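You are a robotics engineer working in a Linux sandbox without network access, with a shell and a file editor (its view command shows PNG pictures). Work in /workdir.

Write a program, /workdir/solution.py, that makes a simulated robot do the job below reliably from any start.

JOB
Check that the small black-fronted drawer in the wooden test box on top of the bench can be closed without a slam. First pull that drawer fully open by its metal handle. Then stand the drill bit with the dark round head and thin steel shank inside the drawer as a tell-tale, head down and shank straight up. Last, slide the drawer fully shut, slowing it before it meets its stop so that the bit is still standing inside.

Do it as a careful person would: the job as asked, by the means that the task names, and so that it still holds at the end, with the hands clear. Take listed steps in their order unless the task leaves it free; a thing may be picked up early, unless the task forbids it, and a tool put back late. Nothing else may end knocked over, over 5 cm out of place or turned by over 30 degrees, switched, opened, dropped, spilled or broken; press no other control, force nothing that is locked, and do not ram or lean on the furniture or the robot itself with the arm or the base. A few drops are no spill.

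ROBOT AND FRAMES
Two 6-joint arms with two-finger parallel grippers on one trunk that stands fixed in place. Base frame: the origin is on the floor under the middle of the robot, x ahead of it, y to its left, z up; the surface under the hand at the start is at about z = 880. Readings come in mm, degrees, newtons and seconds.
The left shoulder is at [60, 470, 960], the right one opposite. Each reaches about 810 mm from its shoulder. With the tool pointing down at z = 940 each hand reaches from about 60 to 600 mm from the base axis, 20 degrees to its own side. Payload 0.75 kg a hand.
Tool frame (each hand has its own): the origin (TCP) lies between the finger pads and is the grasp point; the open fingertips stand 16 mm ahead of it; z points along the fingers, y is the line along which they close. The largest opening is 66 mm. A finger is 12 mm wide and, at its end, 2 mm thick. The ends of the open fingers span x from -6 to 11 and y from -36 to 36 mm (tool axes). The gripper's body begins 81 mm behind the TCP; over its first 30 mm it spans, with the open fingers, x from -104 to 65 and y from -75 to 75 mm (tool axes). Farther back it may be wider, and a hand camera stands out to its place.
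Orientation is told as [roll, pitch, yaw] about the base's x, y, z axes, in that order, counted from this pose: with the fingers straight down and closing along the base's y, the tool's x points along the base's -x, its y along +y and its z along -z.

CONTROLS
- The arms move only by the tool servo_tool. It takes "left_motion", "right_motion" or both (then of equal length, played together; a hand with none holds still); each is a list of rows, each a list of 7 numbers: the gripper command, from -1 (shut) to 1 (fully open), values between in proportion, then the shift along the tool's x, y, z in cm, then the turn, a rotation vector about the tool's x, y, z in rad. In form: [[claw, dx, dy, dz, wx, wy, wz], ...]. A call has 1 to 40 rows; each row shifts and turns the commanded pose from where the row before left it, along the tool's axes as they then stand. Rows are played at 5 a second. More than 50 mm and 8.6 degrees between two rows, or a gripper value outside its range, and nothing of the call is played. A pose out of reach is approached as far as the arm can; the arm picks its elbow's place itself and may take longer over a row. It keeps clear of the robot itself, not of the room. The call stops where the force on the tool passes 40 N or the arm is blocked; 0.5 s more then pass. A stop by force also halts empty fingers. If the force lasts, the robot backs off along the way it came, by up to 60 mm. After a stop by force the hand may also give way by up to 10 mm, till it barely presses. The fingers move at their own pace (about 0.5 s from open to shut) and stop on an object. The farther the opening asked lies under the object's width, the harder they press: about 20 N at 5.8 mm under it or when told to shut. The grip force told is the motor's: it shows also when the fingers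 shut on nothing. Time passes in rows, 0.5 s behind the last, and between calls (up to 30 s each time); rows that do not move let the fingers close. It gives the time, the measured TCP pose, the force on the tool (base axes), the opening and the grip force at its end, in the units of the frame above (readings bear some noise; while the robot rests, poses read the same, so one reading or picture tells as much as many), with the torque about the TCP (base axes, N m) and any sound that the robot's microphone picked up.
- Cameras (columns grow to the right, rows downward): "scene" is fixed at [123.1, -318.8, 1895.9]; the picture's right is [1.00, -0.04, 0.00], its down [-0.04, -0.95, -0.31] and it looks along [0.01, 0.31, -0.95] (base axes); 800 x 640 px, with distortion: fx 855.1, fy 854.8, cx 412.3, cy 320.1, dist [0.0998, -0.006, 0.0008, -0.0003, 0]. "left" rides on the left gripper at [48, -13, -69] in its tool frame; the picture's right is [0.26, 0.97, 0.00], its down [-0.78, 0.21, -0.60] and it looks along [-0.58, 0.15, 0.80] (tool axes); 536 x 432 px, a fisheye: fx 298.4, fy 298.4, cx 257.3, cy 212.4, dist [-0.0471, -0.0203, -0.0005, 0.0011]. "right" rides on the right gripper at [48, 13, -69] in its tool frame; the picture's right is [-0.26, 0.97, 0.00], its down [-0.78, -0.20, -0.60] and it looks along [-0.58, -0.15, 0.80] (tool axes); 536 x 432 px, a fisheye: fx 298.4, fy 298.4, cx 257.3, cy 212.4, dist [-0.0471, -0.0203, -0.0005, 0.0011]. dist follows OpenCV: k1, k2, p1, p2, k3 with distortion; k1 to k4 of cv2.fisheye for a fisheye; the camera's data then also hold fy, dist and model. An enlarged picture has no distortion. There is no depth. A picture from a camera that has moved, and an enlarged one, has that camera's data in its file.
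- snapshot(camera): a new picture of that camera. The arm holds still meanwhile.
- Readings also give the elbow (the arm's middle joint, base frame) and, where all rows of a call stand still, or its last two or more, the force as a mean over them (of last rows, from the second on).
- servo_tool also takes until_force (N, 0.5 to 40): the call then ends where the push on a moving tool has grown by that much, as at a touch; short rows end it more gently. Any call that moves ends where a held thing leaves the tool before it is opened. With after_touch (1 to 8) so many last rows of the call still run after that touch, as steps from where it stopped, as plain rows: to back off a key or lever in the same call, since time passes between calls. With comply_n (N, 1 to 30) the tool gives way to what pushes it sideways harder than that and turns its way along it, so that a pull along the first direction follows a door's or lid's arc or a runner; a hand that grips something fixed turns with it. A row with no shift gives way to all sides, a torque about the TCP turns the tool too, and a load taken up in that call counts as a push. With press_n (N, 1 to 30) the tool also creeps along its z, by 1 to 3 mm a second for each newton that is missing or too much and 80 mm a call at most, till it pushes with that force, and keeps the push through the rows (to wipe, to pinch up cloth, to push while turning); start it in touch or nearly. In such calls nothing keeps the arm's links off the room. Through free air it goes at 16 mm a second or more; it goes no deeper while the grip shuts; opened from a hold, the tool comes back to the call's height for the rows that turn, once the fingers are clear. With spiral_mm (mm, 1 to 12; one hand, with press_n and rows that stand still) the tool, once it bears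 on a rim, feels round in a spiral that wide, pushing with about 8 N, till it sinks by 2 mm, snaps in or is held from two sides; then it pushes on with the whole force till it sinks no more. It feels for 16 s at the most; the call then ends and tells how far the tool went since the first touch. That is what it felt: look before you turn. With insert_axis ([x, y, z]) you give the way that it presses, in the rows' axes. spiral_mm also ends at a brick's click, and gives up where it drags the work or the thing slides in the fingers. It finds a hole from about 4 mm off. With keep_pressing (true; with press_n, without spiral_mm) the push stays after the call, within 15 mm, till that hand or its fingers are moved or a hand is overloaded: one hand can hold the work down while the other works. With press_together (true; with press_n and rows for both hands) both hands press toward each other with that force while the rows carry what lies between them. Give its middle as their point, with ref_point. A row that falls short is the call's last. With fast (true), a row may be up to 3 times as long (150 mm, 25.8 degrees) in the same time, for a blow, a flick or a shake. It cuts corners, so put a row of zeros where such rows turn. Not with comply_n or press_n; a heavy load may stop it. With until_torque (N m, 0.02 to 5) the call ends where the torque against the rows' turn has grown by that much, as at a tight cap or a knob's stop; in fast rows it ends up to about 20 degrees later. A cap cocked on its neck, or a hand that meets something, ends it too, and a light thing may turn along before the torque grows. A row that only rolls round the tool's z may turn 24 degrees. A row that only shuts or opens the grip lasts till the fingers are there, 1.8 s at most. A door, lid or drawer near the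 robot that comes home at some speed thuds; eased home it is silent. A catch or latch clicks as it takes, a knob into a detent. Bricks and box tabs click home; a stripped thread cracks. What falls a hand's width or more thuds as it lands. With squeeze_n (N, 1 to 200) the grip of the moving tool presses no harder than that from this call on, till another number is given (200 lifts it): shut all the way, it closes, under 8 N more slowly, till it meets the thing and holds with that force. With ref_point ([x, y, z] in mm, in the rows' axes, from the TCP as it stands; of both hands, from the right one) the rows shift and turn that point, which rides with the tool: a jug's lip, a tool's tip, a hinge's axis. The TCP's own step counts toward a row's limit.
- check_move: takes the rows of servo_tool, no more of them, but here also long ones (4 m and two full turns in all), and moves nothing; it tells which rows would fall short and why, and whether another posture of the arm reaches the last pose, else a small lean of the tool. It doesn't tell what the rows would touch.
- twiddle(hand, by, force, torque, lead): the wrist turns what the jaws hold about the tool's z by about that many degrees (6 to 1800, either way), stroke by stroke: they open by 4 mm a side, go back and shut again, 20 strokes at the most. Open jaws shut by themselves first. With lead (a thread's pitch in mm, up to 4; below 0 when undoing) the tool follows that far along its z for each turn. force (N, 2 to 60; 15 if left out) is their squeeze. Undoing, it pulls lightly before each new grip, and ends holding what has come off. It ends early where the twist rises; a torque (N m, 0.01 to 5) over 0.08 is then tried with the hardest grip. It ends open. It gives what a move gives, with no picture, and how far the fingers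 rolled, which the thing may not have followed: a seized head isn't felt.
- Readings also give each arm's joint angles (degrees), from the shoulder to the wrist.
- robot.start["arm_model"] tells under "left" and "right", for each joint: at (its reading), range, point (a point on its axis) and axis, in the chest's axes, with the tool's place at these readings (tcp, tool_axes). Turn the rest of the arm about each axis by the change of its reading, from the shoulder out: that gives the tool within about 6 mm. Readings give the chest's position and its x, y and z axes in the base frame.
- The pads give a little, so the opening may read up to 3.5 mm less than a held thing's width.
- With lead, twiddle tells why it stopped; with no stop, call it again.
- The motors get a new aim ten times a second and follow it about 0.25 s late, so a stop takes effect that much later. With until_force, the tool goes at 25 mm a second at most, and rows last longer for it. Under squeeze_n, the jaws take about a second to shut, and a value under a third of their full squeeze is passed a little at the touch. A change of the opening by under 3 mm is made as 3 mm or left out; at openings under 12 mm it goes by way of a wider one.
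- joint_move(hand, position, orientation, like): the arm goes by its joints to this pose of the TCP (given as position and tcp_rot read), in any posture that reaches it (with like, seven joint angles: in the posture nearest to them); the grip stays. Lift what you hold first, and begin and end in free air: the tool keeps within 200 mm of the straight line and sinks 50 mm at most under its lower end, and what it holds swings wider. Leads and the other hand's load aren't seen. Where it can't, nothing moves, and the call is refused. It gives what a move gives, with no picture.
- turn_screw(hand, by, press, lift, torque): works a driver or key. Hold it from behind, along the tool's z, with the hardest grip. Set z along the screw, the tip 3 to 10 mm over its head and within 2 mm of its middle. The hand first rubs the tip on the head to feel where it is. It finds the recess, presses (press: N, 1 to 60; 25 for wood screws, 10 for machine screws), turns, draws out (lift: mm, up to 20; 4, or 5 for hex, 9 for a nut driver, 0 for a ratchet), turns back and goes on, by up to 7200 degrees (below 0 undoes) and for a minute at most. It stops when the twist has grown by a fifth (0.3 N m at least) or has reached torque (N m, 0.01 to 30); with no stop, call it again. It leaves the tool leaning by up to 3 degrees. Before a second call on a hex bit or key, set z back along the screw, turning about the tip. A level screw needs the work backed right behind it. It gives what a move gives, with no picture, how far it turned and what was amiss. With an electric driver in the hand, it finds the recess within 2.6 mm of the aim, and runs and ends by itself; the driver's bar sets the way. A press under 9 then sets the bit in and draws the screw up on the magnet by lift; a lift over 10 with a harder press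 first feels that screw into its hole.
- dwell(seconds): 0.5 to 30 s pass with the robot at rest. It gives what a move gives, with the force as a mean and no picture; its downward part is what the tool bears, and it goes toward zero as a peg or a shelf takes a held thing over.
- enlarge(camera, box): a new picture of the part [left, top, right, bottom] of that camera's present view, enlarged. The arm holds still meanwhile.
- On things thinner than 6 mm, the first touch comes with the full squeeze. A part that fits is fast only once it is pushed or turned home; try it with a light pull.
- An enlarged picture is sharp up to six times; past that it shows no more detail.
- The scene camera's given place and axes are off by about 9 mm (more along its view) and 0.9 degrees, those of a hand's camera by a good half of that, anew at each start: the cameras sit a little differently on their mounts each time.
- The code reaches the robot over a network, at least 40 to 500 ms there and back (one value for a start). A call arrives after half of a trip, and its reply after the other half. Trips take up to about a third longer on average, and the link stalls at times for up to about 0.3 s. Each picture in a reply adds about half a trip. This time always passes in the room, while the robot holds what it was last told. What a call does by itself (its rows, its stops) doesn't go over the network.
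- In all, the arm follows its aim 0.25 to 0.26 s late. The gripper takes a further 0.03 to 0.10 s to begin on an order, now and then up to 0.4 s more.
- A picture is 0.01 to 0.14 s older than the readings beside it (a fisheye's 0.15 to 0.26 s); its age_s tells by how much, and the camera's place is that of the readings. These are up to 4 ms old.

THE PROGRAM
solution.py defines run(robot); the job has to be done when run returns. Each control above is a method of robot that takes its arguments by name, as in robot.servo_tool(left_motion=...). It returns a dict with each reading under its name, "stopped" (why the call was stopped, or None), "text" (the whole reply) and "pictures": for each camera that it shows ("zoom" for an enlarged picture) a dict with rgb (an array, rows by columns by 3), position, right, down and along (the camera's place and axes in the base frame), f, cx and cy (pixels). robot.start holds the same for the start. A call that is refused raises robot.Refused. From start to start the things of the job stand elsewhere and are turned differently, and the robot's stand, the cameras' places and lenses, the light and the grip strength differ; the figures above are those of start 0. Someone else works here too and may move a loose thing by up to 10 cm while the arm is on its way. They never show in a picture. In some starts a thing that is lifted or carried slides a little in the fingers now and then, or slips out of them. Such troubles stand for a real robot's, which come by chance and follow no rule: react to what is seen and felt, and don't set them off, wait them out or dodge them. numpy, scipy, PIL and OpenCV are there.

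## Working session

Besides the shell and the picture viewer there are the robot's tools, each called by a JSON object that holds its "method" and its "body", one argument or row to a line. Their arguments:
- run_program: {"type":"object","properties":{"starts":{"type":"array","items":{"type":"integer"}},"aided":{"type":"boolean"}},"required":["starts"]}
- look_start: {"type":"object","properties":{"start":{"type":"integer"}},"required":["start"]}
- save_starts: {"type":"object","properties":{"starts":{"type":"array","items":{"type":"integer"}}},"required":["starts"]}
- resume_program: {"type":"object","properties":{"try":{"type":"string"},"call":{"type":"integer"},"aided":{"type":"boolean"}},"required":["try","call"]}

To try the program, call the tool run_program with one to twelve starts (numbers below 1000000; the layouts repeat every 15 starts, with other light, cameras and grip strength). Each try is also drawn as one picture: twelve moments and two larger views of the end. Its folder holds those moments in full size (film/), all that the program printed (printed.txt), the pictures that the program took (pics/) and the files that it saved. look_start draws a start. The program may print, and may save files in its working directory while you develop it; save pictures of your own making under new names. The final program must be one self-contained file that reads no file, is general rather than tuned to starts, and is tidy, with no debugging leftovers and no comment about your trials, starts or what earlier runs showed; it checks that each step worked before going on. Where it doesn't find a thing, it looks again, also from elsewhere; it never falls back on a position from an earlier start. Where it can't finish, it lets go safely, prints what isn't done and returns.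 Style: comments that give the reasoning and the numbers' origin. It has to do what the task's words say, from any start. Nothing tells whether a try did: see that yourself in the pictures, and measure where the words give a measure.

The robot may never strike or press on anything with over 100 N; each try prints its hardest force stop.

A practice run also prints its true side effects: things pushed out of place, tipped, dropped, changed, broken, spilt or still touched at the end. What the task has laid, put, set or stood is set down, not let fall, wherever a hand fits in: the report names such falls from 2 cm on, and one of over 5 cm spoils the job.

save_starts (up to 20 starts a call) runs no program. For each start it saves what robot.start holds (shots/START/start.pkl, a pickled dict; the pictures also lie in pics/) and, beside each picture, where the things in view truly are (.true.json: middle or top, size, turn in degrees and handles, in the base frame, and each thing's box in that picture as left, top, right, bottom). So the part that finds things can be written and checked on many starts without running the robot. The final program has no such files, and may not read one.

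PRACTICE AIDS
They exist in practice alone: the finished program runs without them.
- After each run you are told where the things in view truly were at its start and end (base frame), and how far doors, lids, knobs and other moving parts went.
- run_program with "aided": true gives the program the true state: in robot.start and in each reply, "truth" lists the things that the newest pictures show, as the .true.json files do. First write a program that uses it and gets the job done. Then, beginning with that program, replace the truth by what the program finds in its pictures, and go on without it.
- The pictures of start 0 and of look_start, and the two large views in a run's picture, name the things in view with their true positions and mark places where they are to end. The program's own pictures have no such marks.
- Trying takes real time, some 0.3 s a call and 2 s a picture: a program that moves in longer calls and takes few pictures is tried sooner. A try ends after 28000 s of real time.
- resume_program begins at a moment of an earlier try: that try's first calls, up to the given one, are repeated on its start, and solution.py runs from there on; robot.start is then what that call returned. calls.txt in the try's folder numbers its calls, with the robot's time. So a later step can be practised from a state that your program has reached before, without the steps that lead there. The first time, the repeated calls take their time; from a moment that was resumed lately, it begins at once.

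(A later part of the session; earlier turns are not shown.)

{"method": "run_program", "body": {
  "starts": [1,2,4,5,6],
  "aided": true
}}

```text
start 1: the program ran to its end; ended at 174 s after 105 calls; force stops 1, the hardest at 40 N; side effects: cup bit tipped; cup bit was dropped, not set down; 26 mm cup bit was let fall 6 cm into its place; picture: runs/012_start1/film.png
truly, at the start (base frame, mm): test drawer middle [523.0, 160.0, 937.0], slid to 0.0 (shut 0.0, open 220.0); 26 mm cup bit middle [261.0, -328.0, 914.0], turned 126.0 degrees; runner tester switch middle [397.0, -40.0, 978.0], turned to -0.0 degrees (shut 0.0, open 90.0); runner tester zero button middle [403.0, -40.0, 920.0], slid to -0.0 (shut 0.0, open 5.0); white divider middle [370.0, 692.0, 887.0], turned 180.0 degrees; branding press ram middle [469.0, -310.0, 1043.0], slid to -0.0 (shut 0.0, open 44.0); grooved carcass middle [370.0, 502.0, 927.0], turned 180.0 degrees; cable hole sample middle [570.0, 702.0, 890.0], turned 180.0 degrees; cable sleeve middle [540.0, 592.0, 894.0], turned -180.0 degrees; blank plaque middle [289.0, -442.0, 889.0], turned -90.0 degrees; branding press lever middle [473.0, -365.0, 1280.0], turned to -0.0 degrees (shut 0.0, open 80.0); die heater switch middle [347.0, -465.0, 928.0], turned to -0.0 degrees (shut 0.0, open 90.0); dowels drawer middle [444.0, 94.0, 716.0], slid to 0.0 (shut 0.0, open 336.0); mortised block middle [590.0, 482.0, 899.0], turned 180.0 degrees
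truly, at the end (base frame, mm): test drawer middle [303.0, 160.0, 937.0], slid to 220.0 (shut 0.0, open 220.0); 26 mm cup bit middle [294.0, -282.0, 890.0], turned 146.0 degrees; test drawer tray top [319.0, 160.0, 919.0], turned -90.0 degrees; thickness gauge ram middle [459.0, -670.0, 1042.0], slid to 0.0 (shut 0.0, open 45.0); die heater switch middle [347.0, -465.0, 928.0], turned to -0.0 degrees (shut 0.0, open 90.0); branding press ram middle [469.0, -310.0, 1043.0], slid to -0.0 (shut 0.0, open 44.0); branding press lever middle [473.0, -365.0, 1280.0], turned to -0.0 degrees (shut 0.0, open 80.0); blank plaque middle [289.0, -442.0, 889.0], turned -90.0 degrees; batch sample middle [284.0, -630.0, 889.0], turned -90.0 degrees; thickness gauge start button middle [314.0, -745.0, 921.0], slid to -0.0 (shut 0.0, open 5.0); latches drawer middle [444.0, -500.0, 716.0], slid to 0.0 (shut 0.0, open 336.0); runner tester switch middle [397.0, -40.0, 978.0], turned to -0.0 degrees (shut 0.0, open 90.0); grooved carcass middle [370.0, 502.0, 927.0], turned 180.0 degrees; runner tester zero button middle [403.0, -40.0, 920.0], slid to -0.0 (shut 0.0, open 5.0)
truly, parts that move: test drawer slides from 0 (shut) to 220 (open) mm: 0 at the start, 0 to 220 on the way, 220 at the end; runner tester switch turns from 0 (shut) to 90 (open) degrees: -0 at the start, -0 to -0 on the way, -0 at the end; runner tester zero button slides from 0 (shut) to 5 (open) mm: -0 at the start, -0 to -0 on the way, -0 at the end; branding press ram slides from 0 (shut) to 44 (open) mm: -0 at the start, -0 to -0 on the way, -0 at the end; branding press lever turns from 0 (shut) to 80 (open) degrees: -0 at the start, -0 to -0 on the way, -0 at the end; die heater switch turns from 0 (shut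) to 90 (open) degrees: -0 at the start, -0 to -0 on the way, -0 at the end; dowels drawer slides from 0 (shut) to 336 (open) mm: 0 at the start, 0 to 0 on the way, 0 at the end; screws drawer slides from 0 (shut) to 336 (open) mm: 0 at the start, 0 to 0 on the way, 0 at the end
Trying again: the right arm was stopped: stopped in row 6 (right hand): the held thing left the tool; the commanded pose is now the measured one.
Trying again: the bit was not found.
Trying again: the bit was not found.
Trying again: the right arm was stopped: stopped in row 17 (right hand): the force on the tool passed its limit at 40 N (the readings are from after the stop); the commanded pose is now the measured one.
Trying again: the bit was not found.
Trying again: the bit was not found.
Giving up: the right arm was stopped: stopped in row 18 (right hand): the arm was blocked (hand on something outside); the commanded pose is now the measured one. Not done: the bit does not stand in the drawer; the drawer is not shut on the bit.

start 2: the program ran to its end; ended at 200 s after 131 calls; force stops 0; side effects: none; picture: runs/012_start2/film.png
truly, at the start (base frame, mm): test drawer middle [623.0, 160.0, 937.0], slid to 0.0 (shut 0.0, open 220.0); 26 mm cup bit middle [481.0, -5.0, 914.0], turned -17.0 degrees; runner tester switch middle [497.0, -40.0, 978.0], turned to -0.0 degrees (shut 0.0, open 90.0); runner tester zero button middle [503.0, -40.0, 920.0], slid to -0.0 (shut 0.0, open 5.0); blank plaque middle [389.0, -209.0, 889.0], turned -90.0 degrees; grooved carcass middle [470.0, 502.0, 927.0], turned 180.0 degrees; dowels drawer middle [544.0, 94.0, 716.0], slid to 0.0 (shut 0.0, open 336.0)
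truly, at the end (base frame, mm): test drawer middle [403.0, 160.0, 937.0], slid to 220.0 (shut 0.0, open 220.0); 26 mm cup bit middle [349.0, 127.0, 953.0], turned 80.0 degrees; test drawer tray top [419.0, 160.0, 919.0], turned -90.0 degrees; blank plaque middle [389.0, -209.0, 889.0], turned -90.0 degrees; runner tester switch middle [497.0, -40.0, 978.0], turned to -0.0 degrees (shut 0.0, open 90.0); branding press ram middle [569.0, -310.0, 1043.0], slid to -0.0 (shut 0.0, open 44.0); runner tester zero button middle [503.0, -40.0, 920.0], slid to -0.0 (shut 0.0, open 5.0); die heater switch middle [447.0, -465.0, 928.0], turned to -0.0 degrees (shut 0.0, open 90.0); branding press lever middle [573.0, -365.0, 1280.0], turned to -0.0 degrees (shut 0.0, open 80.0); grooved carcass middle [470.0, 502.0, 927.0], turned 180.0 degrees
truly, parts that move: test drawer slides from 0 (shut) to 220 (open) mm: 0 at the start, 0 to 220 on the way, 220 at the end; runner tester switch turns from 0 (shut) to 90 (open) degrees: -0 at the start, -0 to -0 on the way, -0 at the end; runner tester zero button slides from 0 (shut) to 5 (open) mm: -0 at the start, -0 to -0 on the way, -0 at the end; dowels drawer slides from 0 (shut) to 336 (open) mm: 0 at the start, 0 to 0 on the way, 0 at the end; die heater switch turns from 0 (shut) to 90 (open) degrees: -0 at the start, -0 to -0 on the way, -0 at the end; branding press ram slides from 0 (shut) to 44 (open) mm: -0 at the start, -0 to -0 on the way, -0 at the end; branding press lever turns from 0 (shut) to 80 (open) degrees: -0 at the start, -0 to -0 on the way, -0 at the end; thickness gauge ram slides from 0 (shut) to 45 (open) mm: 0 at the start, 0 to 0 on the way, 0 at the end
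Trying again: the bit does not stand where it did.
Trying again: the bit was not found.
Trying again: the bit was not found.
Trying again: the bit was not found.
Trying again: the bit was not found.
Trying again: the bit was not found.
Giving up: the bit was not found. Not done: the bit does not stand in the drawer; the drawer is not shut on the bit.

start 4: the program ran to its end; ended at 208 s after 142 calls; force stops 4, the hardest at 40 N; side effects: none; picture: runs/012_start4/film.png
truly, at the start (base frame, mm): test drawer middle [623.0, 60.0, 937.0], slid to 0.0 (shut 0.0, open 220.0); 26 mm cup bit middle [391.0, -118.0, 914.0], turned 97.0 degrees; blank plaque middle [389.0, -219.0, 889.0], turned -90.0 degrees; runner tester switch middle [497.0, -140.0, 978.0], turned to -0.0 degrees (shut 0.0, open 90.0); runner tester zero button middle [503.0, -140.0, 920.0], slid to -0.0 (shut 0.0, open 5.0); grooved carcass middle [470.0, 402.0, 927.0], turned 180.0 degrees; dowels drawer middle [544.0, -6.0, 716.0], slid to 0.0 (shut 0.0, open 336.0)
truly, at the end (base frame, mm): test drawer middle [623.0, 60.0, 937.0], slid to -0.0 (shut 0.0, open 220.0); runner tester switch middle [497.0, -140.0, 978.0], turned to -0.0 degrees (shut 0.0, open 90.0); blank plaque middle [389.0, -219.0, 889.0], turned -90.0 degrees; runner tester zero button middle [503.0, -140.0, 920.0], slid to -0.0 (shut 0.0, open 5.0); dowels drawer middle [544.0, -6.0, 716.0], slid to 0.0 (shut 0.0, open 336.0); branding press ram middle [569.0, -410.0, 1043.0], slid to -0.0 (shut 0.0, open 44.0); grooved carcass middle [470.0, 402.0, 927.0], turned 180.0 degrees; die heater switch middle [447.0, -565.0, 928.0], turned to -0.0 degrees (shut 0.0, open 90.0); branding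 press lever middle [573.0, -465.0, 1280.0], turned to -0.0 degrees (shut 0.0, open 80.0)
truly, parts that move: test drawer slides from 0 (shut) to 220 (open) mm: 0 at the start, 0 to 220 on the way, -0 at the end; runner tester switch turns from 0 (shut) to 90 (open) degrees: -0 at the start, -0 to -0 on the way, -0 at the end; runner tester zero button slides from 0 (shut) to 5 (open) mm: -0 at the start, -0 to -0 on the way, -0 at the end; dowels drawer slides from 0 (shut) to 336 (open) mm: 0 at the start, 0 to 0 on the way, 0 at the end; die heater switch turns from 0 (shut) to 90 (open) degrees: -0 at the start, -0 to -0 on the way, -0 at the end; branding press ram slides from 0 (shut) to 44 (open) mm: -0 at the start, -0 to -0 on the way, -0 at the end; branding press lever turns from 0 (shut) to 80 (open) degrees: -0 at the start, -0 to -0 on the way, -0 at the end; screws drawer slides from 0 (shut) to 336 (open) mm: 0 at the start, 0 to 0 on the way, 0 at the end
Trying again: the left arm was stopped: stopped in row 3 (left hand): the force on the tool passed its limit at 40 N (the readings are from after the stop); the commanded pose is now the measured one.
Trying again: the left arm was stopped: stopped in row 3 (left hand): the force on the tool passed its limit at 40 N (the readings are from after the stop); the commanded pose is now the measured one.
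Trying again: the left arm was stopped: stopped in row 3 (left hand): the force on the tool passed its limit at 40 N (the readings are from after the stop); the commanded pose is now the measured one.
Giving up: the left arm was stopped: stopped in row 2 (left hand): the force on the tool passed its limit at 40 N (the readings are from after the stop); the commanded pose is now the measured one. Not done: the drawer is not shut on the bit.

start 5: the program ran to its end; ended at 168 s after 103 calls; force stops 0; side effects: none; picture: runs/012_start5/film.png
truly, at the start (base frame, mm): test drawer middle [573.0, 110.0, 937.0], slid to 0.0 (shut 0.0, open 220.0); 26 mm cup bit middle [385.0, -74.0, 914.0], turned 124.0 degrees; runner tester switch middle [447.0, -90.0, 978.0], turned to -0.0 degrees (shut 0.0, open 90.0); runner tester zero button middle [453.0, -90.0, 920.0], slid to -0.0 (shut 0.0, open 5.0); blank plaque middle [339.0, -294.0, 889.0], turned -90.0 degrees; branding press ram middle [519.0, -360.0, 1043.0], slid to -0.0 (shut 0.0, open 44.0); dowels drawer middle [494.0, 44.0, 716.0], slid to 0.0 (shut 0.0, open 336.0)
truly, at the end (base frame, mm): test drawer middle [573.0, 110.0, 937.0], slid to -0.0 (shut 0.0, open 220.0); 26 mm cup bit middle [585.0, 125.0, 953.0], turned -174.0 degrees; runner tester switch middle [447.0, -90.0, 978.0], turned to -0.0 degrees (shut 0.0, open 90.0); runner tester zero button middle [453.0, -90.0, 920.0], slid to -0.0 (shut 0.0, open 5.0); blank plaque middle [339.0, -294.0, 889.0], turned -90.0 degrees; dowels drawer middle [494.0, 44.0, 716.0], slid to 0.0 (shut 0.0, open 336.0); branding press ram middle [519.0, -360.0, 1043.0], slid to -0.0 (shut 0.0, open 44.0); die heater switch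 middle [397.0, -515.0, 928.0], turned to -0.0 degrees (shut 0.0, open 90.0); branding press lever middle [523.0, -415.0, 1280.0], turned to -0.0 degrees (shut 0.0, open 80.0)
truly, parts that move: test drawer slides from 0 (shut) to 220 (open) mm: 0 at the start, 0 to 220 on the way, -0 at the end; runner tester switch turns from 0 (shut) to 90 (open) degrees: -0 at the start, -0 to -0 on the way, -0 at the end; runner tester zero button slides from 0 (shut) to 5 (open) mm: -0 at the start, -0 to -0 on the way, -0 at the end; branding press ram slides from 0 (shut) to 44 (open) mm: -0 at the start, -0 to -0 on the way, -0 at the end; dowels drawer slides from 0 (shut) to 336 (open) mm: 0 at the start, 0 to 0 on the way, 0 at the end; die heater switch turns from 0 (shut) to 90 (open) degrees: -0 at the start, -0 to -0 on the way, -0 at the end; branding press lever turns from 0 (shut) to 80 (open) degrees: -0 at the start, -0 to -0 on the way, -0 at the end; thickness gauge ram slides from 0 (shut) to 45 (open) mm: 0 at the start, 0 to 0 on the way, 0 at the end

start 6: the program ran to its end; ended at 251 s after 133 calls; force stops 0; side effects: none; picture: runs/012_start6/film.png
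truly, at the start (base frame, mm): test drawer middle [523.0, 160.0, 937.0], slid to 0.0 (shut 0.0, open 220.0); 26 mm cup bit middle [359.0, -197.0, 914.0], turned 110.0 degrees; runner tester switch middle [397.0, -40.0, 978.0], turned to -0.0 degrees (shut 0.0, open 90.0); runner tester zero button middle [403.0, -40.0, 920.0], slid to -0.0 (shut 0.0, open 5.0); grooved carcass middle [370.0, 502.0, 927.0], turned 180.0 degrees; branding press ram middle [469.0, -310.0, 1043.0], slid to -0.0 (shut 0.0, open 44.0); dowels drawer middle [444.0, 94.0, 716.0], slid to 0.0 (shut 0.0, open 336.0)
truly, at the end (base frame, mm): test drawer middle [303.0, 160.0, 937.0], slid to 220.0 (shut 0.0, open 220.0); 26 mm cup bit middle [359.0, -197.0, 914.0], turned 110.0 degrees; test drawer tray top [319.0, 160.0, 919.0], turned -90.0 degrees; branding press ram middle [469.0, -310.0, 1043.0], slid to -0.0 (shut 0.0, open 44.0); die heater switch middle [347.0, -465.0, 928.0], turned to -0.0 degrees (shut 0.0, open 90.0); runner tester switch middle [397.0, -40.0, 978.0], turned to -0.0 degrees (shut 0.0, open 90.0); runner tester zero button middle [403.0, -40.0, 920.0], slid to -0.0 (shut 0.0, open 5.0); blank plaque middle [289.0, -480.0, 889.0], turned -90.0 degrees; batch sample middle [284.0, -630.0, 889.0], turned -90.0 degrees; grooved carcass middle [370.0, 502.0, 927.0], turned 180.0 degrees; thickness gauge ram middle [459.0, -670.0, 1042.0], slid to 0.0 (shut 0.0, open 45.0); latches drawer middle [444.0, -500.0, 716.0], slid to 0.0 (shut 0.0, open 336.0)
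truly, parts that move: test drawer slides from 0 (shut) to 220 (open) mm: 0 at the start, 0 to 220 on the way, 220 at the end; runner tester switch turns from 0 (shut) to 90 (open) degrees: -0 at the start, -0 to -0 on the way, -0 at the end; runner tester zero button slides from 0 (shut) to 5 (open) mm: -0 at the start, -0 to -0 on the way, -0 at the end; branding press ram slides from 0 (shut) to 44 (open) mm: -0 at the start, -0 to -0 on the way, -0 at the end; dowels drawer slides from 0 (shut) to 336 (open) mm: 0 at the start, 0 to 0 on the way, 0 at the end; die heater switch turns from 0 (shut) to 90 (open) degrees: -0 at the start, -0 to -0 on the way, -0 at the end; branding press lever turns from 0 (shut) to 80 (open) degrees: -0 at the start, -0 to -0 on the way, -0 at the end; screws drawer slides from 0 (shut) to 336 (open) mm: 0 at the start, 0 to 0 on the way, 0 at the end
Trying again: the bit does not stand where it did.
Trying again: the bit does not stand where it did.
Trying again: the bit does not stand where it did.
Trying again: the bit does not stand where it did.
Trying again: the bit does not stand where it did.
Trying again: the bit does not stand where it did.
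Giving up: the bit does not stand where it did. Not done: the bit does not stand in the drawer; the drawer is not shut on the bit.
```

```bash
cd /workdir; grep -v "feel<\|slide<" runs/012_start1/trace.txt | sed -n '1,200p' | cut -c1-150 | awk 'NR<=12 || (NR>=34 && NR<=75)'
```

```text
  1 R draw_hands_back<open_drawer t2 p[ 189.9 -247.7 1089.1] lag[ 0.1 -2.3  0.9] r0.3 F[ 6 10  5] g65.9
  2 L draw_hands_back<open_drawer t6 p[ 116.6  622.4 1090.3] lag[-1.6 -1.9 -0.3] r0.8 F[5 8 6] g65.9
  3 L draw_hands_back<open_drawer t13 p[ 115.9  251.3 1081.1] lag[-0.9 -1.3  8.9] r2.1 F[-2 11 -7] g65.9
  4 L find_drawer<open_drawer  t17 p[ 194.9  140.  1074. ] lag[ 0.1  0.  11. ] r1.9 F[ 2 14 -6] g65.9
  5   front err[-2.6 -2.   1. ] rot[ 3.9  2.7 -5.2] panel 88/94 handle 33/40 0.0
  5   front err[-2.4 -2.1  0.9] rot[ 3.9  2.7 -5.1] panel 89/94 handle 34/40 0.0
  5   front err[-2.5 -2.1  1. ] rot[ 3.9  2.7 -5.1] panel 89/94 handle 34/40 0.0
      trued left err[1.5 4.9 7.6] skew[-1.7 -2.5 -6.3]
  6 L take_bearings<open_drawer t21 p[ 170.3  244.6 1076.5] lag[-0.3  5.4  8.5] r2.1 F[  0 -12   3] g65.9
  7 R take_bearings<open_drawer t25 p[ 258.8   73.6 1028.7] lag[ 0.7  1.3 -3.1] r0.2 F[ -5 -20  -7] g65.9
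  8   front err[0.2 9.1 8.6] rot[-1.  -3.1 -0.2] panel 85/86 handle 32/40 0.0
      trued right err[-4.  10.8  4.5] skew[-2.6  1.5  1.3]
 35 R watch_bench<find_bit     t66 p[ 194.2 -108.1 1090. ] lag[-0.2 -1.1  2.5] r0.4 F[1 4 1] g65.9
 36   bit err[ 22.6   3.8 -15.8] lean[-1.3 -5. ] head 1.00 shank 0.98 ([261.0, -328.0, 914.0], 0)
 36   bit err[  99.  -210.9    0.7] lean[3.4 1.2] head 0.78 shank 0.86 ([261.0, -328.0, 914.0], 0)
 37 R pick_bit<put_bit_in      t71 p[ 211.5 -327.5 1005.5] lag[ 0.9 -0.6 -0. ] r0.5 F[-2 10  5] g65.9
 38   bit err[15.9 13.1  3.1] lean[0. 0.] head 1.00 shank 0.69 ([261.0, -328.0, 914.0], 0)
plan Grip(rating=np.float64(14.100478249094483), foot=array([ -87.1, -485.6,  -68. ]), heading=np.float64(5.0), tilt=np.float64(34.0), room=np.float64
 39 R lower_to<pick_bit        t74 p[ 240.4 -317.2  979.3] lag[ 1.  -0.8 -3.7] r1.3 F[-4  1  7] g31.9
 40   bit err[11.  10.7  2.7] lean[0. 0.] head 1.00 shank 0.67 ([261.0, -328.0, 914.0], 0)
 41 R lower_to<pick_bit        t76 p[ 257.5 -316.6  954.4] lag[ 0.8 -1.9 -4.3] r1.1 F[-2  2  8] g31.9
 42   bit err[9.5 8.3 2. ] lean[ 4.4 -1.8] head 1.00 shank 0.93 ([261.0, -328.0, 914.0], 0)
 43 R bring<pick_bit           t77 p[ 273.7 -320.3  940. ] lag[-0.3 -1.8 -4.9] r1.4 F[-3  2  7] g31.9
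 44 R pick_bit<put_bit_in      t79 p[ 274.1 -320.5  939.6] lag[-0.7 -1.6 -4.5] r1.1 F[1 3 6] g5.3
 45   bit err[1.4 7.4 1.1] lean[-6.2 -0.8] head 1.00 shank 0.75 ([261.0, -328.0, 915.0], 0)
 45   bit err[14.7  8.   0.2] lean[24.3  0.4] head 0.84 shank 0.55 ([261.0, -328.0, 915.0], 0)
held [36.4  0.5 36.8] 28.43536540878688 foot [ -97.8 -490.9  -70.7]
   !! 46 stopped in row 6 (right hand): the held thing left the tool; the commanded pose is now the measured one []
 46 R pick_bit<put_bit_in      t81 p[ 271.9 -323.   979.9] lag[0. 0. 0.] r0.0 F[ 0 -2 -1] g0.0
Trying again: the right arm was stopped: stopped in row 6 (right hand): the held thing left the tool; the commanded pose is now the measured one.
 47 R withdraw<raise_right_hand t82 p[ 270.9 -323.8  982.9] lag[1.  0.8 5. ] r0.8 F[ 2  0 -8] g0.0
 48 R withdraw<raise_right_hand t84 p[ 249.9 -325.6 1015.8] lag[-0.1  0.7  5.4] r1.0 F[ 3  2 -9] g0.0
 49 R raise_right_hand<persist t85 p[ 249.9 -324.6 1072.6] lag[-0.1 -0.3  4.9] r0.9 F[ 2  1 -8] g0.0
 50 R watch_bench<find_bit     t88 p[ 194.1 -111.2 1091.4] lag[-0.1  2.   1.1] r0.8 F[ -1 -14  -8] g65.9
 51   bit err[ 13.1 -16.6  11.1] lean[0. 0.] head 0.79 shank 0.38 ([294.0, -282.0, 890.0], 98)
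 51   bit err[  88.2 -255.5   29.1] lean[-8.1 -0.6] head 0.72 shank 0.85 ([294.0, -282.0, 890.0], 98)
 51   bit err[  66.2 -257.7   25. ] lean[4.1 0.2] head 0.84 shank 0.86 ([294.0, -282.0, 890.0], 98)
 52 R watch_bench<find_bit     t90 p[ 194.  -306.  1091.8] lag[-0.  -3.2  0.7] r0.5 F[2 9 5] g65.9
 53   bit err[ 226.8 -228.3   28.6] lean[0. 0.] head 0.88 shank 0.29 ([294.0, -282.0, 890.0], 98)
 53   bit err[ 16.9 -12.3  16.1] lean[0. 0.] head 0.84 shank 0.45 ([294.0, -282.0, 890.0], 98)
 54 R watch_bench<find_bit     t94 p[ 193.7  -60.3 1090.5] lag[0.3 1.1 2. ] r0.8 F[-1 -8 -2] g65.9
 56 R watch_bench<find_bit     t97 p[ 194.4 -204.7 1088.5] lag[-0.4 -4.5  4. ] r1.2 F[ 2 12  5] g65.9
Trying again: the bit was not found.
 58 R watch_bench<find_bit     t99 p[ 192.8 -112.1 1090.7] lag[1.2 2.9 1.8] r0.8 F[ -2 -12  -7] g65.9
 59   bit err[  90.  -260.5   27.9] lean[-10.3  -7.7] head 0.76 shank 0.84 ([294.0, -282.0, 890.0], 98)
 60 R watch_bench<find_bit     t102 p[ 193.8 -305.7 1091.6] lag[ 0.2 -3.5  0.9] r0.3 F[2 9 5] g65.9
 61   bit err[ 235.4 -231.6   22.8] lean[0. 0.] head 0.84 shank 0.30 ([294.0, -282.0, 890.0], 98)
 61   bit err[ 18.8 -12.5  13.8] lean[0. 0.] head 0.88 shank 0.40 ([294.0, -282.0, 890.0], 98)
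 62 R watch_bench<find_bit     t105 p[ 193.7  -61.7 1091.5] lag[0.3 2.5 1. ] r0.8 F[ -2 -14  -7] g65.9
 64 R watch_bench<find_bit     t108 p[ 193.1 -204.3 1089.2] lag[ 0.9 -4.9  3.3] r1.1 F[ 2 13  4] g65.9
 65   bit err[13.9 -7.4 20.9] lean[0. 0.] head 0.88 shank 0.29 ([294.0, -282.0, 890.0], 98)
Trying again: the bit was not found.
 66 R watch_bench<find_bit     t110 p[ 192.4 -112.4 1091.3] lag[1.6 3.2 1.2] r0.5 F[ -1 -13  -6] g65.9
 68 R watch_bench<find_bit     t113 p[ 193.1 -306.2 1092.2] lag[ 0.9 -3.   0.3] r0.3 F[ 3 11  6] g65.9
```

```bash
cd /workdir; echo S2; grep -n "trued right\|bit err\|plan\|place\|held\|Trying\|set_down" runs/012_start2/trace.txt | cut -c1-170 | head -62; echo S6;  grep "trued right\|bit err\|plan\|Trying" runs/012_start6/trace.txt | cut -c1-150 | head -12
```

```text
S2
10:      trued right err[-6.6  8.3  3.3] skew[ 0.  -0.1  0.8]
12:  8   bit err[ -23.3 -548.2    0.7] lean[-6.8 10.7] head 0.72 shank 0.88 ([481.0, -5.0, 914.0], 0)
14: 10   bit err[ 6.9 30.8 -7.2] lean[0.2 6.2] head 1.00 shank 0.86 ([481.0, -5.0, 914.0], 0)
16: 12   bit err[ 2.7 15.  -6.5] lean[0. 0.] head 1.00 shank 0.05 ([481.0, -5.0, 914.0], 0)
17: 12   bit err[   8.8 -552.1   -0.1] lean[9.1 5.4] head 0.73 shank 0.86 ([481.0, -5.0, 914.0], 0)
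18: 12   bit err[   3.1 -486.8   12.2] lean[0. 0.] head 0.76 shank 0.54 ([481.0, -5.0, 914.0], 0)
20: 14   bit err[ 6.  29.3 -5.7] lean[1.1 8.1] head 1.00 shank 0.98 ([481.0, -5.0, 914.0], 0)
22: 16   bit err[ 4.   6.7 -5.5] lean[2.2 0. ] head 1.00 shank 0.83 ([481.0, -5.0, 914.0], 0)
23:plan Grip(rating=np.float64(-9.54529694777884), foot=array([  22.5, -166.6,  -68. ]), heading=np.float64(-5.0), tilt=np.float64(50.0), room=np.float64(-5.2157267965499
25: 18   bit err[ 3.2  2.  -4. ] lean[ 7.  -1.7] head 0.97 shank 0.81 ([481.0, -5.0, 914.0], 0)
27: 20   bit err[-0.5  2.1 -2.1] lean[ 3.7 -0.9] head 0.97 shank 0.81 ([481.0, -5.0, 914.0], 0)
30: 23   bit err[ 0.9  1.4 -3.3] lean[ 5.6 -0.8] head 0.91 shank 0.55 ([482.0, -4.0, 915.0], 1)
31:held [42.  -1.5 30.4] 55.573869431903695 foot [  18.2 -170.4  -73.9]
33: 25   bit err[-0.2  1.3 -2.9] lean[3.  1.2] head 0.94 shank 0.75 ([480.0, -5.0, 938.0], 3)
34: 25   bit err[-3.7  2.2 -4.3] lean[-7.3  4. ] head 1.00 shank 0.50 ([480.0, -5.0, 938.0], 3)
35:held [41.9 -1.3 30.3] 51.90380467805273 foot [  16.6 -172.8  -50.7]
37: 27   bit err[-0.   2.8 -3.1] lean[5.9 2.3] head 1.00 shank 0.45 ([404.0, -7.0, 947.0], 2)
38: 27   bit err[-7.   2.8 -4.8] lean[-11.8   3.4] head 1.00 shank 0.75 ([404.0, -7.0, 947.0], 2)
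39:held [41.9 -1.5 31.8] 37.18427176630699 foot [ -57.2 -174.5  -42.8]
41: 29   bit err[-2.2  6.3  0.6] lean[2.8 4.1] head 1.00 shank 0.35 ([391.0, -95.0, 951.0], 2)
42: 29   bit err[-3.4  5.3  0.5] lean[-0.3  1.8] head 1.00 shank 0.45 ([391.0, -95.0, 951.0], 2)
43:held [42.  -1.1 30.4] 49.571134865392814 foot [ -73.7 -259.1  -34.3]
73:place Grip(rating=np.float64(5.992060999526682), foot=array([-110.,  -34.,  -29.]), heading=np.float64(90.0), tilt=np.float64(46.0), room=np.float64(9.552738426199234)
75:held [42.  -1.1 30.4] 49.571134865392814 foot [ -75.4 -164.6  -23.3]
77: 58   bit err[-2.   8.2  0.5] lean[-0.4  9.6] head 1.00 shank 0.65 ([381.0, 15.0, 1040.0], 6)
78: 58   bit err[-1.6  0.7 -0.9] lean[-0.1 -9.5] head 0.94 shank 0.85 ([381.0, 15.0, 1040.0], 6)
79:held [42.2 -0.5 31.9] 35.694637261946205 foot [ -82.  -146.9   53.8]
81: 60   bit err[-3.1  8.   0.3] lean[-0.7  4.5] head 1.00 shank 0.70 ([351.0, 112.0, 1049.0], 2)
82: 60   bit err[-2.8  1.5 -1.5] lean[ -0.6 -12.5] head 0.97 shank 0.70 ([351.0, 112.0, 1049.0], 2)
83:held [42.4 -0.2 29.7] 53.6520850317908 foot [-113.1  -51.    63.6]
84: 61 R carry<set_down           t100 p[ 350.1  138.5 1023.4] lag[ 1.1  3.8 -2.9] r0.1 F[-13 -22  -5] g6.2
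85: 62   bit err[-2.9  8.6  0. ] lean[-0.2  8.9] head 1.00 shank 0.65 ([351.0, 129.0, 1001.0], 4)
86: 62   bit err[-2.7  1.9 -1. ] lean[-0.1 -7.9] head 1.00 shank 0.85 ([351.0, 129.0, 1001.0], 4)
87:held [42.3 -0.3 31.2] 38.96458712247201 foot [-113.   -32.7   14.5]
88: 63 R carry<set_down           t102 p[349.9 138.3 999.1] lag[ 1.1  2.1 -5.7] r0.3 F[4 4 5] g6.2
89: 64   bit err[-1.9  8.2 -0.3] lean[-0.6  8.3] head 1.00 shank 0.70 ([350.0, 128.0, 977.0], 5)
90: 64   bit err[-1.7  6.9 -0. ] lean[-0.2  5.6] head 1.00 shank 0.80 ([350.0, 128.0, 977.0], 5)
91:held [42.4 -0.1 29.4] 51.64519229512145 foot [-113.   -36.8   -8.7]
92: 65 R feel<set_down            t104 p[350.3 138.6 997.5] lag[ 0.7  1.8 -7.1] r0.5 F[3 4 5] g6.2
93: 66 R feel<set_down            t105 p[350.1 138.2 992.6] lag[ 0.9  2.2 -5.2] r0.4 F[-2 -2  4] g6.2
94: 67 R feel<set_down            t106 p[350.  138.4 991.2] lag[ 1.   2.  -6.8] r0.5 F[3 4 6] g6.2
95: 68 R feel<set_down            t107 p[349.9 138.1 985.2] lag[ 1.1  2.3 -3.8] r0.3 F[2 2 4] g6.2
96: 69 R feel<set_down            t109 p[349.9 138.3 983.8] lag[ 1.1  2.1 -5.4] r0.4 F[4 6 4] g6.2
97: 70 R feel<set_down            t110 p[349.3 138.  980.7] lag[ 1.7  2.4 -5.3] r0.2 F[1 0 3] g6.2
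98: 71 R feel<set_down            t111 p[348.8 137.7 977.8] lag[ 2.2  2.7 -5.4] r0.4 F[4 5 6] g6.2
99: 72 R feel<set_down            t112 p[349.2 138.2 977.5] lag[ 1.8  2.2 -8.1] r0.4 F[4 4 6] g6.2
100: 73 R feel<set_down            t114 p[349.7 139.2 976.4] lag[  1.3   1.2 -10. ] r0.6 F[6 9 7] g6.2
101: 74 R feel<set_down            t115 p[350.  140.4 976.6] lag[  1.   -0.  -13.2] r1.2 F[11 18 11] g6.2
102: 75 R feel<set_down            t116 p[349.8 138.1 976.3] lag[ 1.2  2.3 -5.8] r0.3 F[-13 -20  -4] g6.2
103:held [42.4 -0.1 29.4] 51.64519229512145 foot [-113.   -37.   -31.4]
104: 77 R set_down<put_bit_in      t118 p[355.  136.6 976.9] lag[-4.   3.8 -6.4] r0.8 F[-1 -6  2] g32.0
105: 78 R withdraw<set_down        t120 p[350.7 137.6 987.3] lag[ 0.3  2.8 -2.4] r0.1 F[-12 -19  -4] g32.4
106: 79 R withdraw<set_down        t122 p[ 350.3  101.5 1006. ] lag[ 0.7 -0.7 17.1] r1.4 F[14 22  0] g32.4
107:Trying again: the bit does not stand where it did.
112: 85   bit err[ 133.4 -673.6  -35.1] lean[10.8 10.2] head 0.81 shank 0.83 ([349.0, 127.0, 953.0], 0)
113: 85   bit err[ 138.2 -624.4  -28.9] lean[0. 0.] head 0.73 shank 0.54 ([349.0, 127.0, 953.0], 0)
116: 89   bit err[ 264.1 -122.9  -37.6] lean[-16.  12.] head 0.75 shank 0.71 ([349.0, 127.0, 953.0], 0)
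118:Trying again: the bit was not found.
120: 93   bit err[ 109.2 -676.6  -35.4] lean[6.2 6.5] head 0.76 shank 0.86 ([349.0, 127.0, 953.0], 0)
121: 93   bit err[ 136.7 -619.7  -28.4] lean[0. 0.] head 0.76 shank 0.56 ([349.0, 127.0, 953.0], 0)
124: 97   bit err[ 267.6 -128.   -36.4] lean[0. 0.] head 0.76 shank 0.69 ([349.0, 127.0, 953.0], 0)
126:Trying again: the bit was not found.
S6
      trued right err[ 1.  -1.   0.5] skew[-0.4 -2.2 -0. ]
  8   bit err[15.  -5.7 -5.9] lean[0.8 0.5] head 0.85 shank 0.88 ([359.0, -197.0, 914.0], 0)
  8   bit err[ 52.4 394.6   5. ] lean[0. 0.] head 0.73 shank 0.50 ([359.0, -197.0, 914.0], 0)
 10   bit err[ 10.8   5.8 -12. ] lean[0. 0.] head 1.00 shank 0.50 ([359.0, -197.0, 914.0], 0)
 10   bit err[ 61.5 258.7   3.7] lean[-1.9 -2.5] head 0.72 shank 0.88 ([359.0, -197.0, 914.0], 0)
 12   bit err[159.9 187.1   5.5] lean[0. 0.] head 0.72 shank 0.67 ([359.0, -197.0, 914.0], 0)
 12   bit err[14.8 -1.1 -7. ] lean[-0.  -0.5] head 0.79 shank 0.95 ([359.0, -197.0, 914.0], 0)
 14   bit err[11.4 -3.9 -8.9] lean[1.3 1.4] head 0.82 shank 0.95 ([359.0, -197.0, 914.0], 0)
 40   bit err[14.3 -5.3 -5.9] lean[-0.5  1.2] head 0.81 shank 0.90 ([359.0, -197.0, 914.0], 0)
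 42   bit err[ 10.5   5.9 -11.9] lean[0. 0.] head 1.00 shank 0.45 ([359.0, -197.0, 914.0], 0)
 44   bit err[16.2 -1.7 -8.4] lean[ 0.5 -0.9] head 0.79 shank 0.93 ([359.0, -197.0, 914.0], 0)
 44   bit err[164.8 188.5   3.4] lean[0. 0.] head 0.75 shank 0.69 ([359.0, -197.0, 914.0], 0)
```

```bash
cd /workdir; grep "pick_bit" runs/012_start6/trace.txt | head -3; python3 dev/show.py 3 1.25 c90,20,450,330 12.1:42,45,51 12.2:62,80 12.6:48 2>&1 | tail -1
```

```text
 47 R pick_bit<put_bit_in      t88 p[ 341.1 -247.5 1019.6] lag[ 3.4  2.8 -1.1] r0.8 F[-12  -6  -7] g66.0
 49 R lower_to<pick_bit        t92 p[ 351.5 -218.5  982.2] lag[ 0.1  1.8 -9.8] r1.2 F[3 0 8] g32.0
 62 R pick_bit<put_bit_in      t118 p[ 341.4 -247.6 1020.1] lag[ 3.2  3.  -2.1] r0.7 F[-12  -7  -6] g66.0
```

View /workdir/view/a.png

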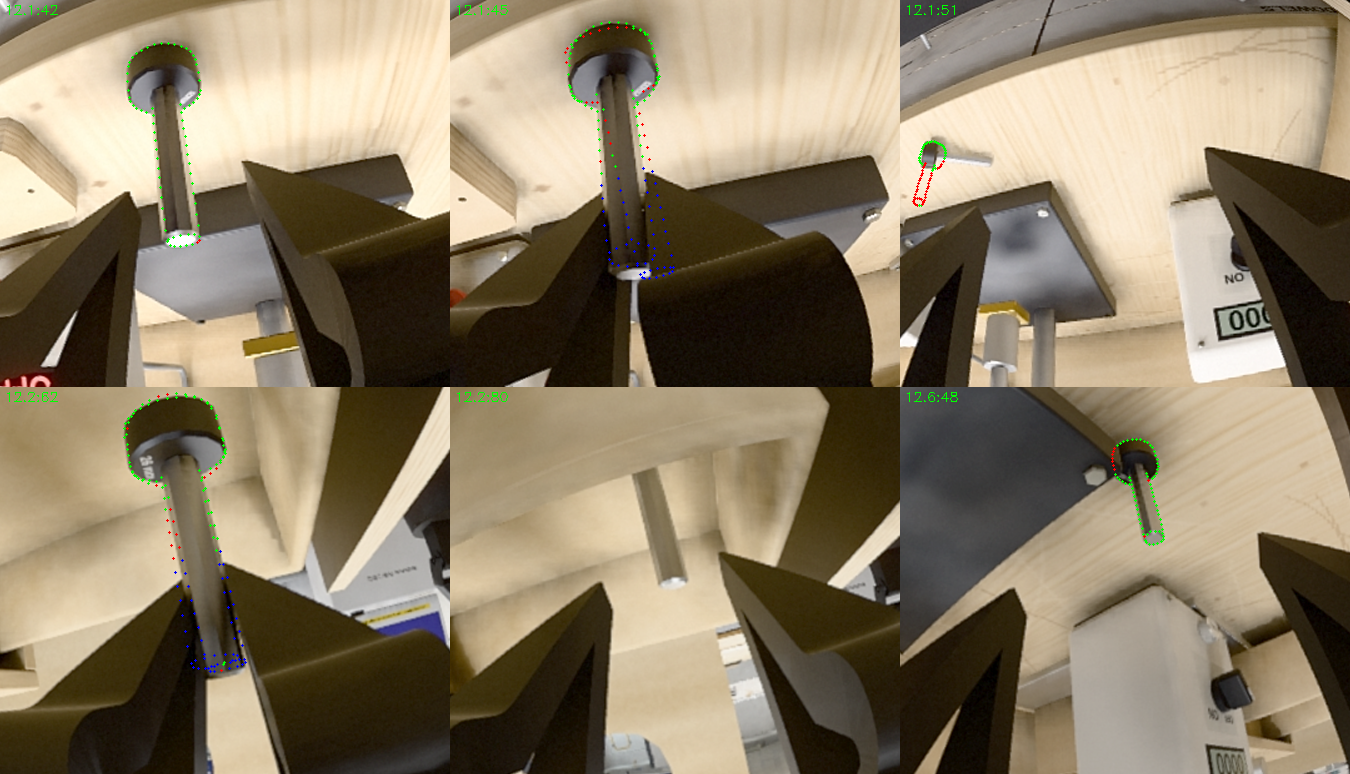

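```bash
cd /workdir; grep -n "" runs/012_start4/trace.txt | grep " L \|front\|trued\|!!" | cut -d: -f2- | cut -c1-135 | awk '$1>=84 || /trued|!!/' | tail -n +9 | head -48; echo; grep "held\|trued right\|R pick_bit\|bit err" runs/012_start{4,5}/trace.txt | grep -v "head 0.7\|head 0.8" | cut -d: -f2- | cut -c1-120 | awk 'NR%2==1' | head -30
```

```text
      trued left err[-5.2  0.2 -5.9] skew[-0.8  0.2 -1.1]
 84 L grip_handle<move_drawer  t125 p[241.3  56.5 946.5] lag[ 0.2  0.9 -5.7] r1.0 F[-1 -8  8] g9.1
 85 L slide<move_drawer        t128 p[294.1  56.5 945.9] lag[ 6.2  0.9 -5.1] r0.9 F[-8 14  1] g7.3
 86 L slide<move_drawer        t130 p[345.9  56.1 946.2] lag[ 5.4  1.3 -5.4] r0.9 F[-10  14   2] g7.3
 87 L slide<move_drawer        t132 p[390.6  55.9 946.7] lag[ 4.9  1.1 -5.9] r0.8 F[-11  16   1] g7.3
 88 L slide<move_drawer        t134 p[430.7  55.8 947.1] lag[ 4.3  1.  -6.3] r0.8 F[-14  16   2] g7.3
 89 L slide<move_drawer        t136 p[452.4  55.6 947.3] lag[ 2.   1.1 -6.5] r0.8 F[-13  16   1] g7.3
 90 L feel<slide               t138 p[455.2  55.7 947.4] lag[ 2.2  1.  -6.6] r0.8 F[-13  18   2] g7.3
 91 L feel<slide               t139 p[457.   55.8 947.5] lag[ 3.4  0.9 -6.7] r0.8 F[-14  17   1] g7.3
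 92 L feel<slide               t140 p[460.4  55.8 947.6] lag[ 3.   0.9 -6.8] r0.8 F[-14  16   1] g7.3
 93 L feel<slide               t142 p[463.7  55.8 947.7] lag[ 2.7  0.9 -6.9] r0.8 F[-14  18   2] g7.3
 94 L feel<slide               t143 p[464.3  55.7 947.4] lag[ 5.1  1.  -6.6] r0.7 F[-19  21   1] g7.3
 95 L feel<slide               t144 p[464.6  55.5 947.3] lag[ 7.8  1.2 -6.5] r0.6 F[-25  26   2] g7.3
   !! 96 stopped in row 3 (left hand): the force on the tool passed its limit at 40 N (the readings are from after the stop); the comma
 96 L feel<slide               t145 p[464.4  55.5 947.4] lag[0. 0. 0.] r0.0 F[0 2 2] g7.3
 97 L let_handle_go<persist    t147 p[464.   55.4 947.2] lag[0.4 0.1 0.2] r0.1 F[-3  3 -1] g44.5
 98 L withdraw<let_handle_go   t148 p[463.4  56.3 948.3] lag[ 1.  -0.8  6.9] r0.7 F[-4  6 -5] g44.5
 99 L withdraw<let_handle_go   t150 p[ 413.2   54.9 1009.5] lag[-2.9  0.6 11.3] r1.0 F[  9 -15  -1] g44.5
100 L grip_handle<move_drawer  t152 p[ 393.5   55.3 1000.1] lag[-2.1  0.3 10. ] r1.2 F[ 10 -21   2] g44.5
101   front err[-5.7 -1.9 -2.5] rot[-0.5 -0.2 -0. ] panel 65/65 handle 35/40 -0.0
      trued left err[-5.8 -1.4 -2.7] skew[-0.7  0.6 -0.8]
102 L lower_to<grip_handle     t154 p[428.8  57.2 972.1] lag[ 1.3 -1.6 -5.5] r0.3 F[-7 10  1] g44.5
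103   front err[-5.1 -1.  -2.3] rot[-0.1  0.2  0.3] panel 56/57 handle 35/40 -0.0
      trued left err[-5.  -1.2 -2.1] skew[-0.9  0.5 -0.5]
104 L lower_to<grip_handle     t157 p[445.9  58.2 958.8] lag[ 1.  -2.4 -5.8] r0.4 F[-11  16  -2] g44.5
105   front err[-4.8 -0.7 -2.3] rot[-0.2  0.1 -0.1] panel 55/56 handle 36/40 -0.0
      trued left err[-4.7 -0.6 -2.2] skew[-1.   0.7 -0.4]
106 L bring<grip_handle        t159 p[460.7  55.5 949.2] lag[ 1.  -1.9 -4.7] r0.4 F[-12  17  -2] g44.5
107 L grip_handle<move_drawer  t160 p[461.6  55.1 950.1] lag[ 0.1 -1.5 -5.6] r0.5 F[-8 11  0] g9.6
108 L feel<slide               t161 p[462.1  55.1 950.1] lag[ 2.6 -1.5 -5.6] r0.3 F[-19  24   0] g9.6
109 L feel<slide               t163 p[462.3  55.  950. ] lag[ 5.4 -1.4 -5.5] r0.1 F[-24  27   0] g9.6
   !! 110 stopped in row 3 (left hand): the force on the tool passed its limit at 40 N (the readings are from after the stop); the comm
110 L feel<slide               t164 p[462.3  55.  950.1] lag[0. 0. 0.] r0.0 F[ 1 -3  3] g9.6
111 L let_handle_go<persist    t166 p[461.9  54.9 949.9] lag[0.4 0.1 0.2] r0.2 F[-2  3 -2] g43.7
112 L withdraw<let_handle_go   t167 p[461.7  55.8 951.2] lag[ 0.6 -0.8  6.7] r0.6 F[-4  6 -4] g43.7
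113 L withdraw<let_handle_go   t170 p[ 410.1   53.7 1011.5] lag[-1.9  1.  12. ] r1.0 F[  7 -11  -4] g43.7
114 L grip_handle<move_drawer  t171 p[ 401.9   54.1 1001. ] lag[-1.3  1.  11.9] r1.1 F[ 10 -21   2] g43.7
115   front err[-5.3 -1.2 -2.2] rot[ 0.3 -0.5 -0.4] panel 64/64 handle 33/40 -0.0
      trued left err[-5.8 -1.1 -2.7] skew[-0.5  0.7 -0.9]
116 L lower_to<grip_handle     t173 p[429.6  55.1 975.3] lag[ 0.4  0.8 -8.7] r1.2 F[-1  1  3] g43.7
117   front err[-5.3 -0.8 -2.9] rot[-0.1  0.4  0.5] panel 56/57 handle 35/40 -0.0
      trued left err[-5.  -1.1 -2.6] skew[-0.9  0.4 -0.5]
118 L lower_to<grip_handle     t175 p[444.7  58.1 956.1] lag[ 2.2 -2.2 -3.6] r0.7 F[-12  16  -1] g43.7
119   front err[-4.9 -0.8 -2.3] rot[-0.2  0.3  0. ] panel 53/54 handle 34/40 -0.0
      trued left err[-4.9 -0.7 -2.1] skew[-1.2  0.6 -0.3]
120 L bring<grip_handle        t178 p[460.8  55.5 950.9] lag[ 2.  -1.9 -4.5] r0.9 F[-12  17  -1] g43.7
121 L grip_handle<move_drawer  t179 p[461.4  54.9 951.3] lag[ 1.4 -1.3 -4.9] r0.5 F[-6  6  3] g9.6
122 L feel<slide               t180 p[461.6  54.8 951.2] lag[ 4.2 -1.2 -4.8] r0.5 F[-21  25  -1] g9.6

      trued right err[-5.   7.6  5.5] skew[-1.7 -0.   0. ]
 10   bit err[21.5 11.7 -4.4] lean[-0.3  0.5] head 1.00 shank 0.95 ([391.0, -118.0, 914.0], 0)
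 12   bit err[ 4.   7.3 -3.6] lean[-0.4  0.5] head 1.00 shank 0.98 ([391.0, -118.0, 914.0], 0)
 16   bit err[ 0.8  7.2 -0.6] lean[1.2 1.1] head 1.00 shank 0.81 ([391.0, -118.0, 914.0], 0)
 19   bit err[ 1.   6.3 -1.9] lean[ 2.4 -0.6] head 1.00 shank 0.43 ([392.0, -118.0, 915.0], 1)
held [25.2 -0.2 45.3] 27.503663693344784 foot [ -71.4 -178.9  -74.9]
 21   bit err[ 0.6  6.4 -2.4] lean[2.5 2.3] head 0.97 shank 0.40 ([392.0, -118.0, 948.0], 2)
held [25.2 -0.2 45.2] 32.517671128313715 foot [ -72.5 -181.   -42.1]
 23   bit err[ 1.9  5.6 -1.6] lean[2.2 1.6] head 1.00 shank 0.45 ([393.0, -195.0, 954.0], 1)
 49   bit err[-1.3  6.3 -2.9] lean[-0.5 -0.5] head 1.00 shank 0.50 ([392.0, -106.0, 965.0], 4)
held [25.2 -0.3 45.3] 27.521362948205788 foot [ -72.  -167.   -25.9]
 51   bit err[-2.7  2.4 -4.2] lean[-4.5 -6.5] head 1.00 shank 0.75 ([381.0, -88.0, 1046.0], 2)
 53   bit err[-1.2  7.  -2.8] lean[-0.6 -0.2] head 1.00 shank 0.50 ([396.0, 14.0, 1050.0], 4)
held [25.5 -0.  45.1] 27.671987920677292 foot [-67.9 -46.4  59.2]
 55   bit err[-0.7  9.7 -3. ] lean[2.6 4.5] head 1.00 shank 0.15 ([397.0, 43.0, 1003.0], 3)
 57   bit err[-1.3  7.5 -2.7] lean[0.3 0.4] head 1.00 shank 0.40 ([398.0, 46.0, 972.0], 4)
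held [25.7  0.2 44.5] 34.25772650027076 foot [-66.9 -15.1 -18.4]
 68   bit err[ 0.   9.1 -3.1] lean[4.3 7. ] head 1.00 shank 0.45 ([398.0, 47.0, 954.0], 1)
 72   bit err[-1.2  6.4 -3. ] lean[-0.3  1.3] head 1.00 shank 0.88 ([398.0, 47.0, 953.0], 0)
  8   bit err[17.5  5.5 -2.2] lean[0. 0.] head 1.00 shank 0.35 ([385.0, -74.0, 914.0], 0)
 12   bit err[11.8  3.4 -5.1] lean[-14.1  -5.7] head 1.00 shank 0.90 ([385.0, -74.0, 914.0], 0)
 14   bit err[12.7  1.   0.1] lean[ 3.1 -1.6] head 1.00 shank 0.83 ([385.0, -74.0, 914.0], 0)
 18   bit err[ 8.4  1.8 -0.1] lean[ 5.4 -0.5] head 1.00 shank 0.83 ([385.0, -74.0, 914.0], 0)
 22   bit err[ 7.2  0.6 -1.3] lean[5.8 0.7] head 1.00 shank 0.65 ([385.0, -73.0, 915.0], 1)
held [35.2 -1.8 37.8] 27.6946543790157 foot [ -27.8 -186.4  -73.8]
 24   bit err[ 8.3  1.5 -1. ] lean[10.   3.6] head 1.00 shank 0.60 ([386.0, -75.0, 942.0], 3)
held [35.1 -1.3 36.8] 42.79648468975733 foot [ -29.6 -188.8  -45.8]
 26   bit err[7.  1.2 0.2] lean[7.2 2.2] head 1.00 shank 0.60 ([356.0, -75.0, 946.0], 2)
 28   bit err[ 8.4  4.1 -2.7] lean[7.8 7.2] head 1.00 shank 0.60 ([345.0, -145.0, 953.0], 1)
 55   bit err[ 4.9  7.2 -2.8] lean[-0.5  2. ] head 1.00 shank 0.55 ([343.0, -63.0, 962.0], 8)
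```

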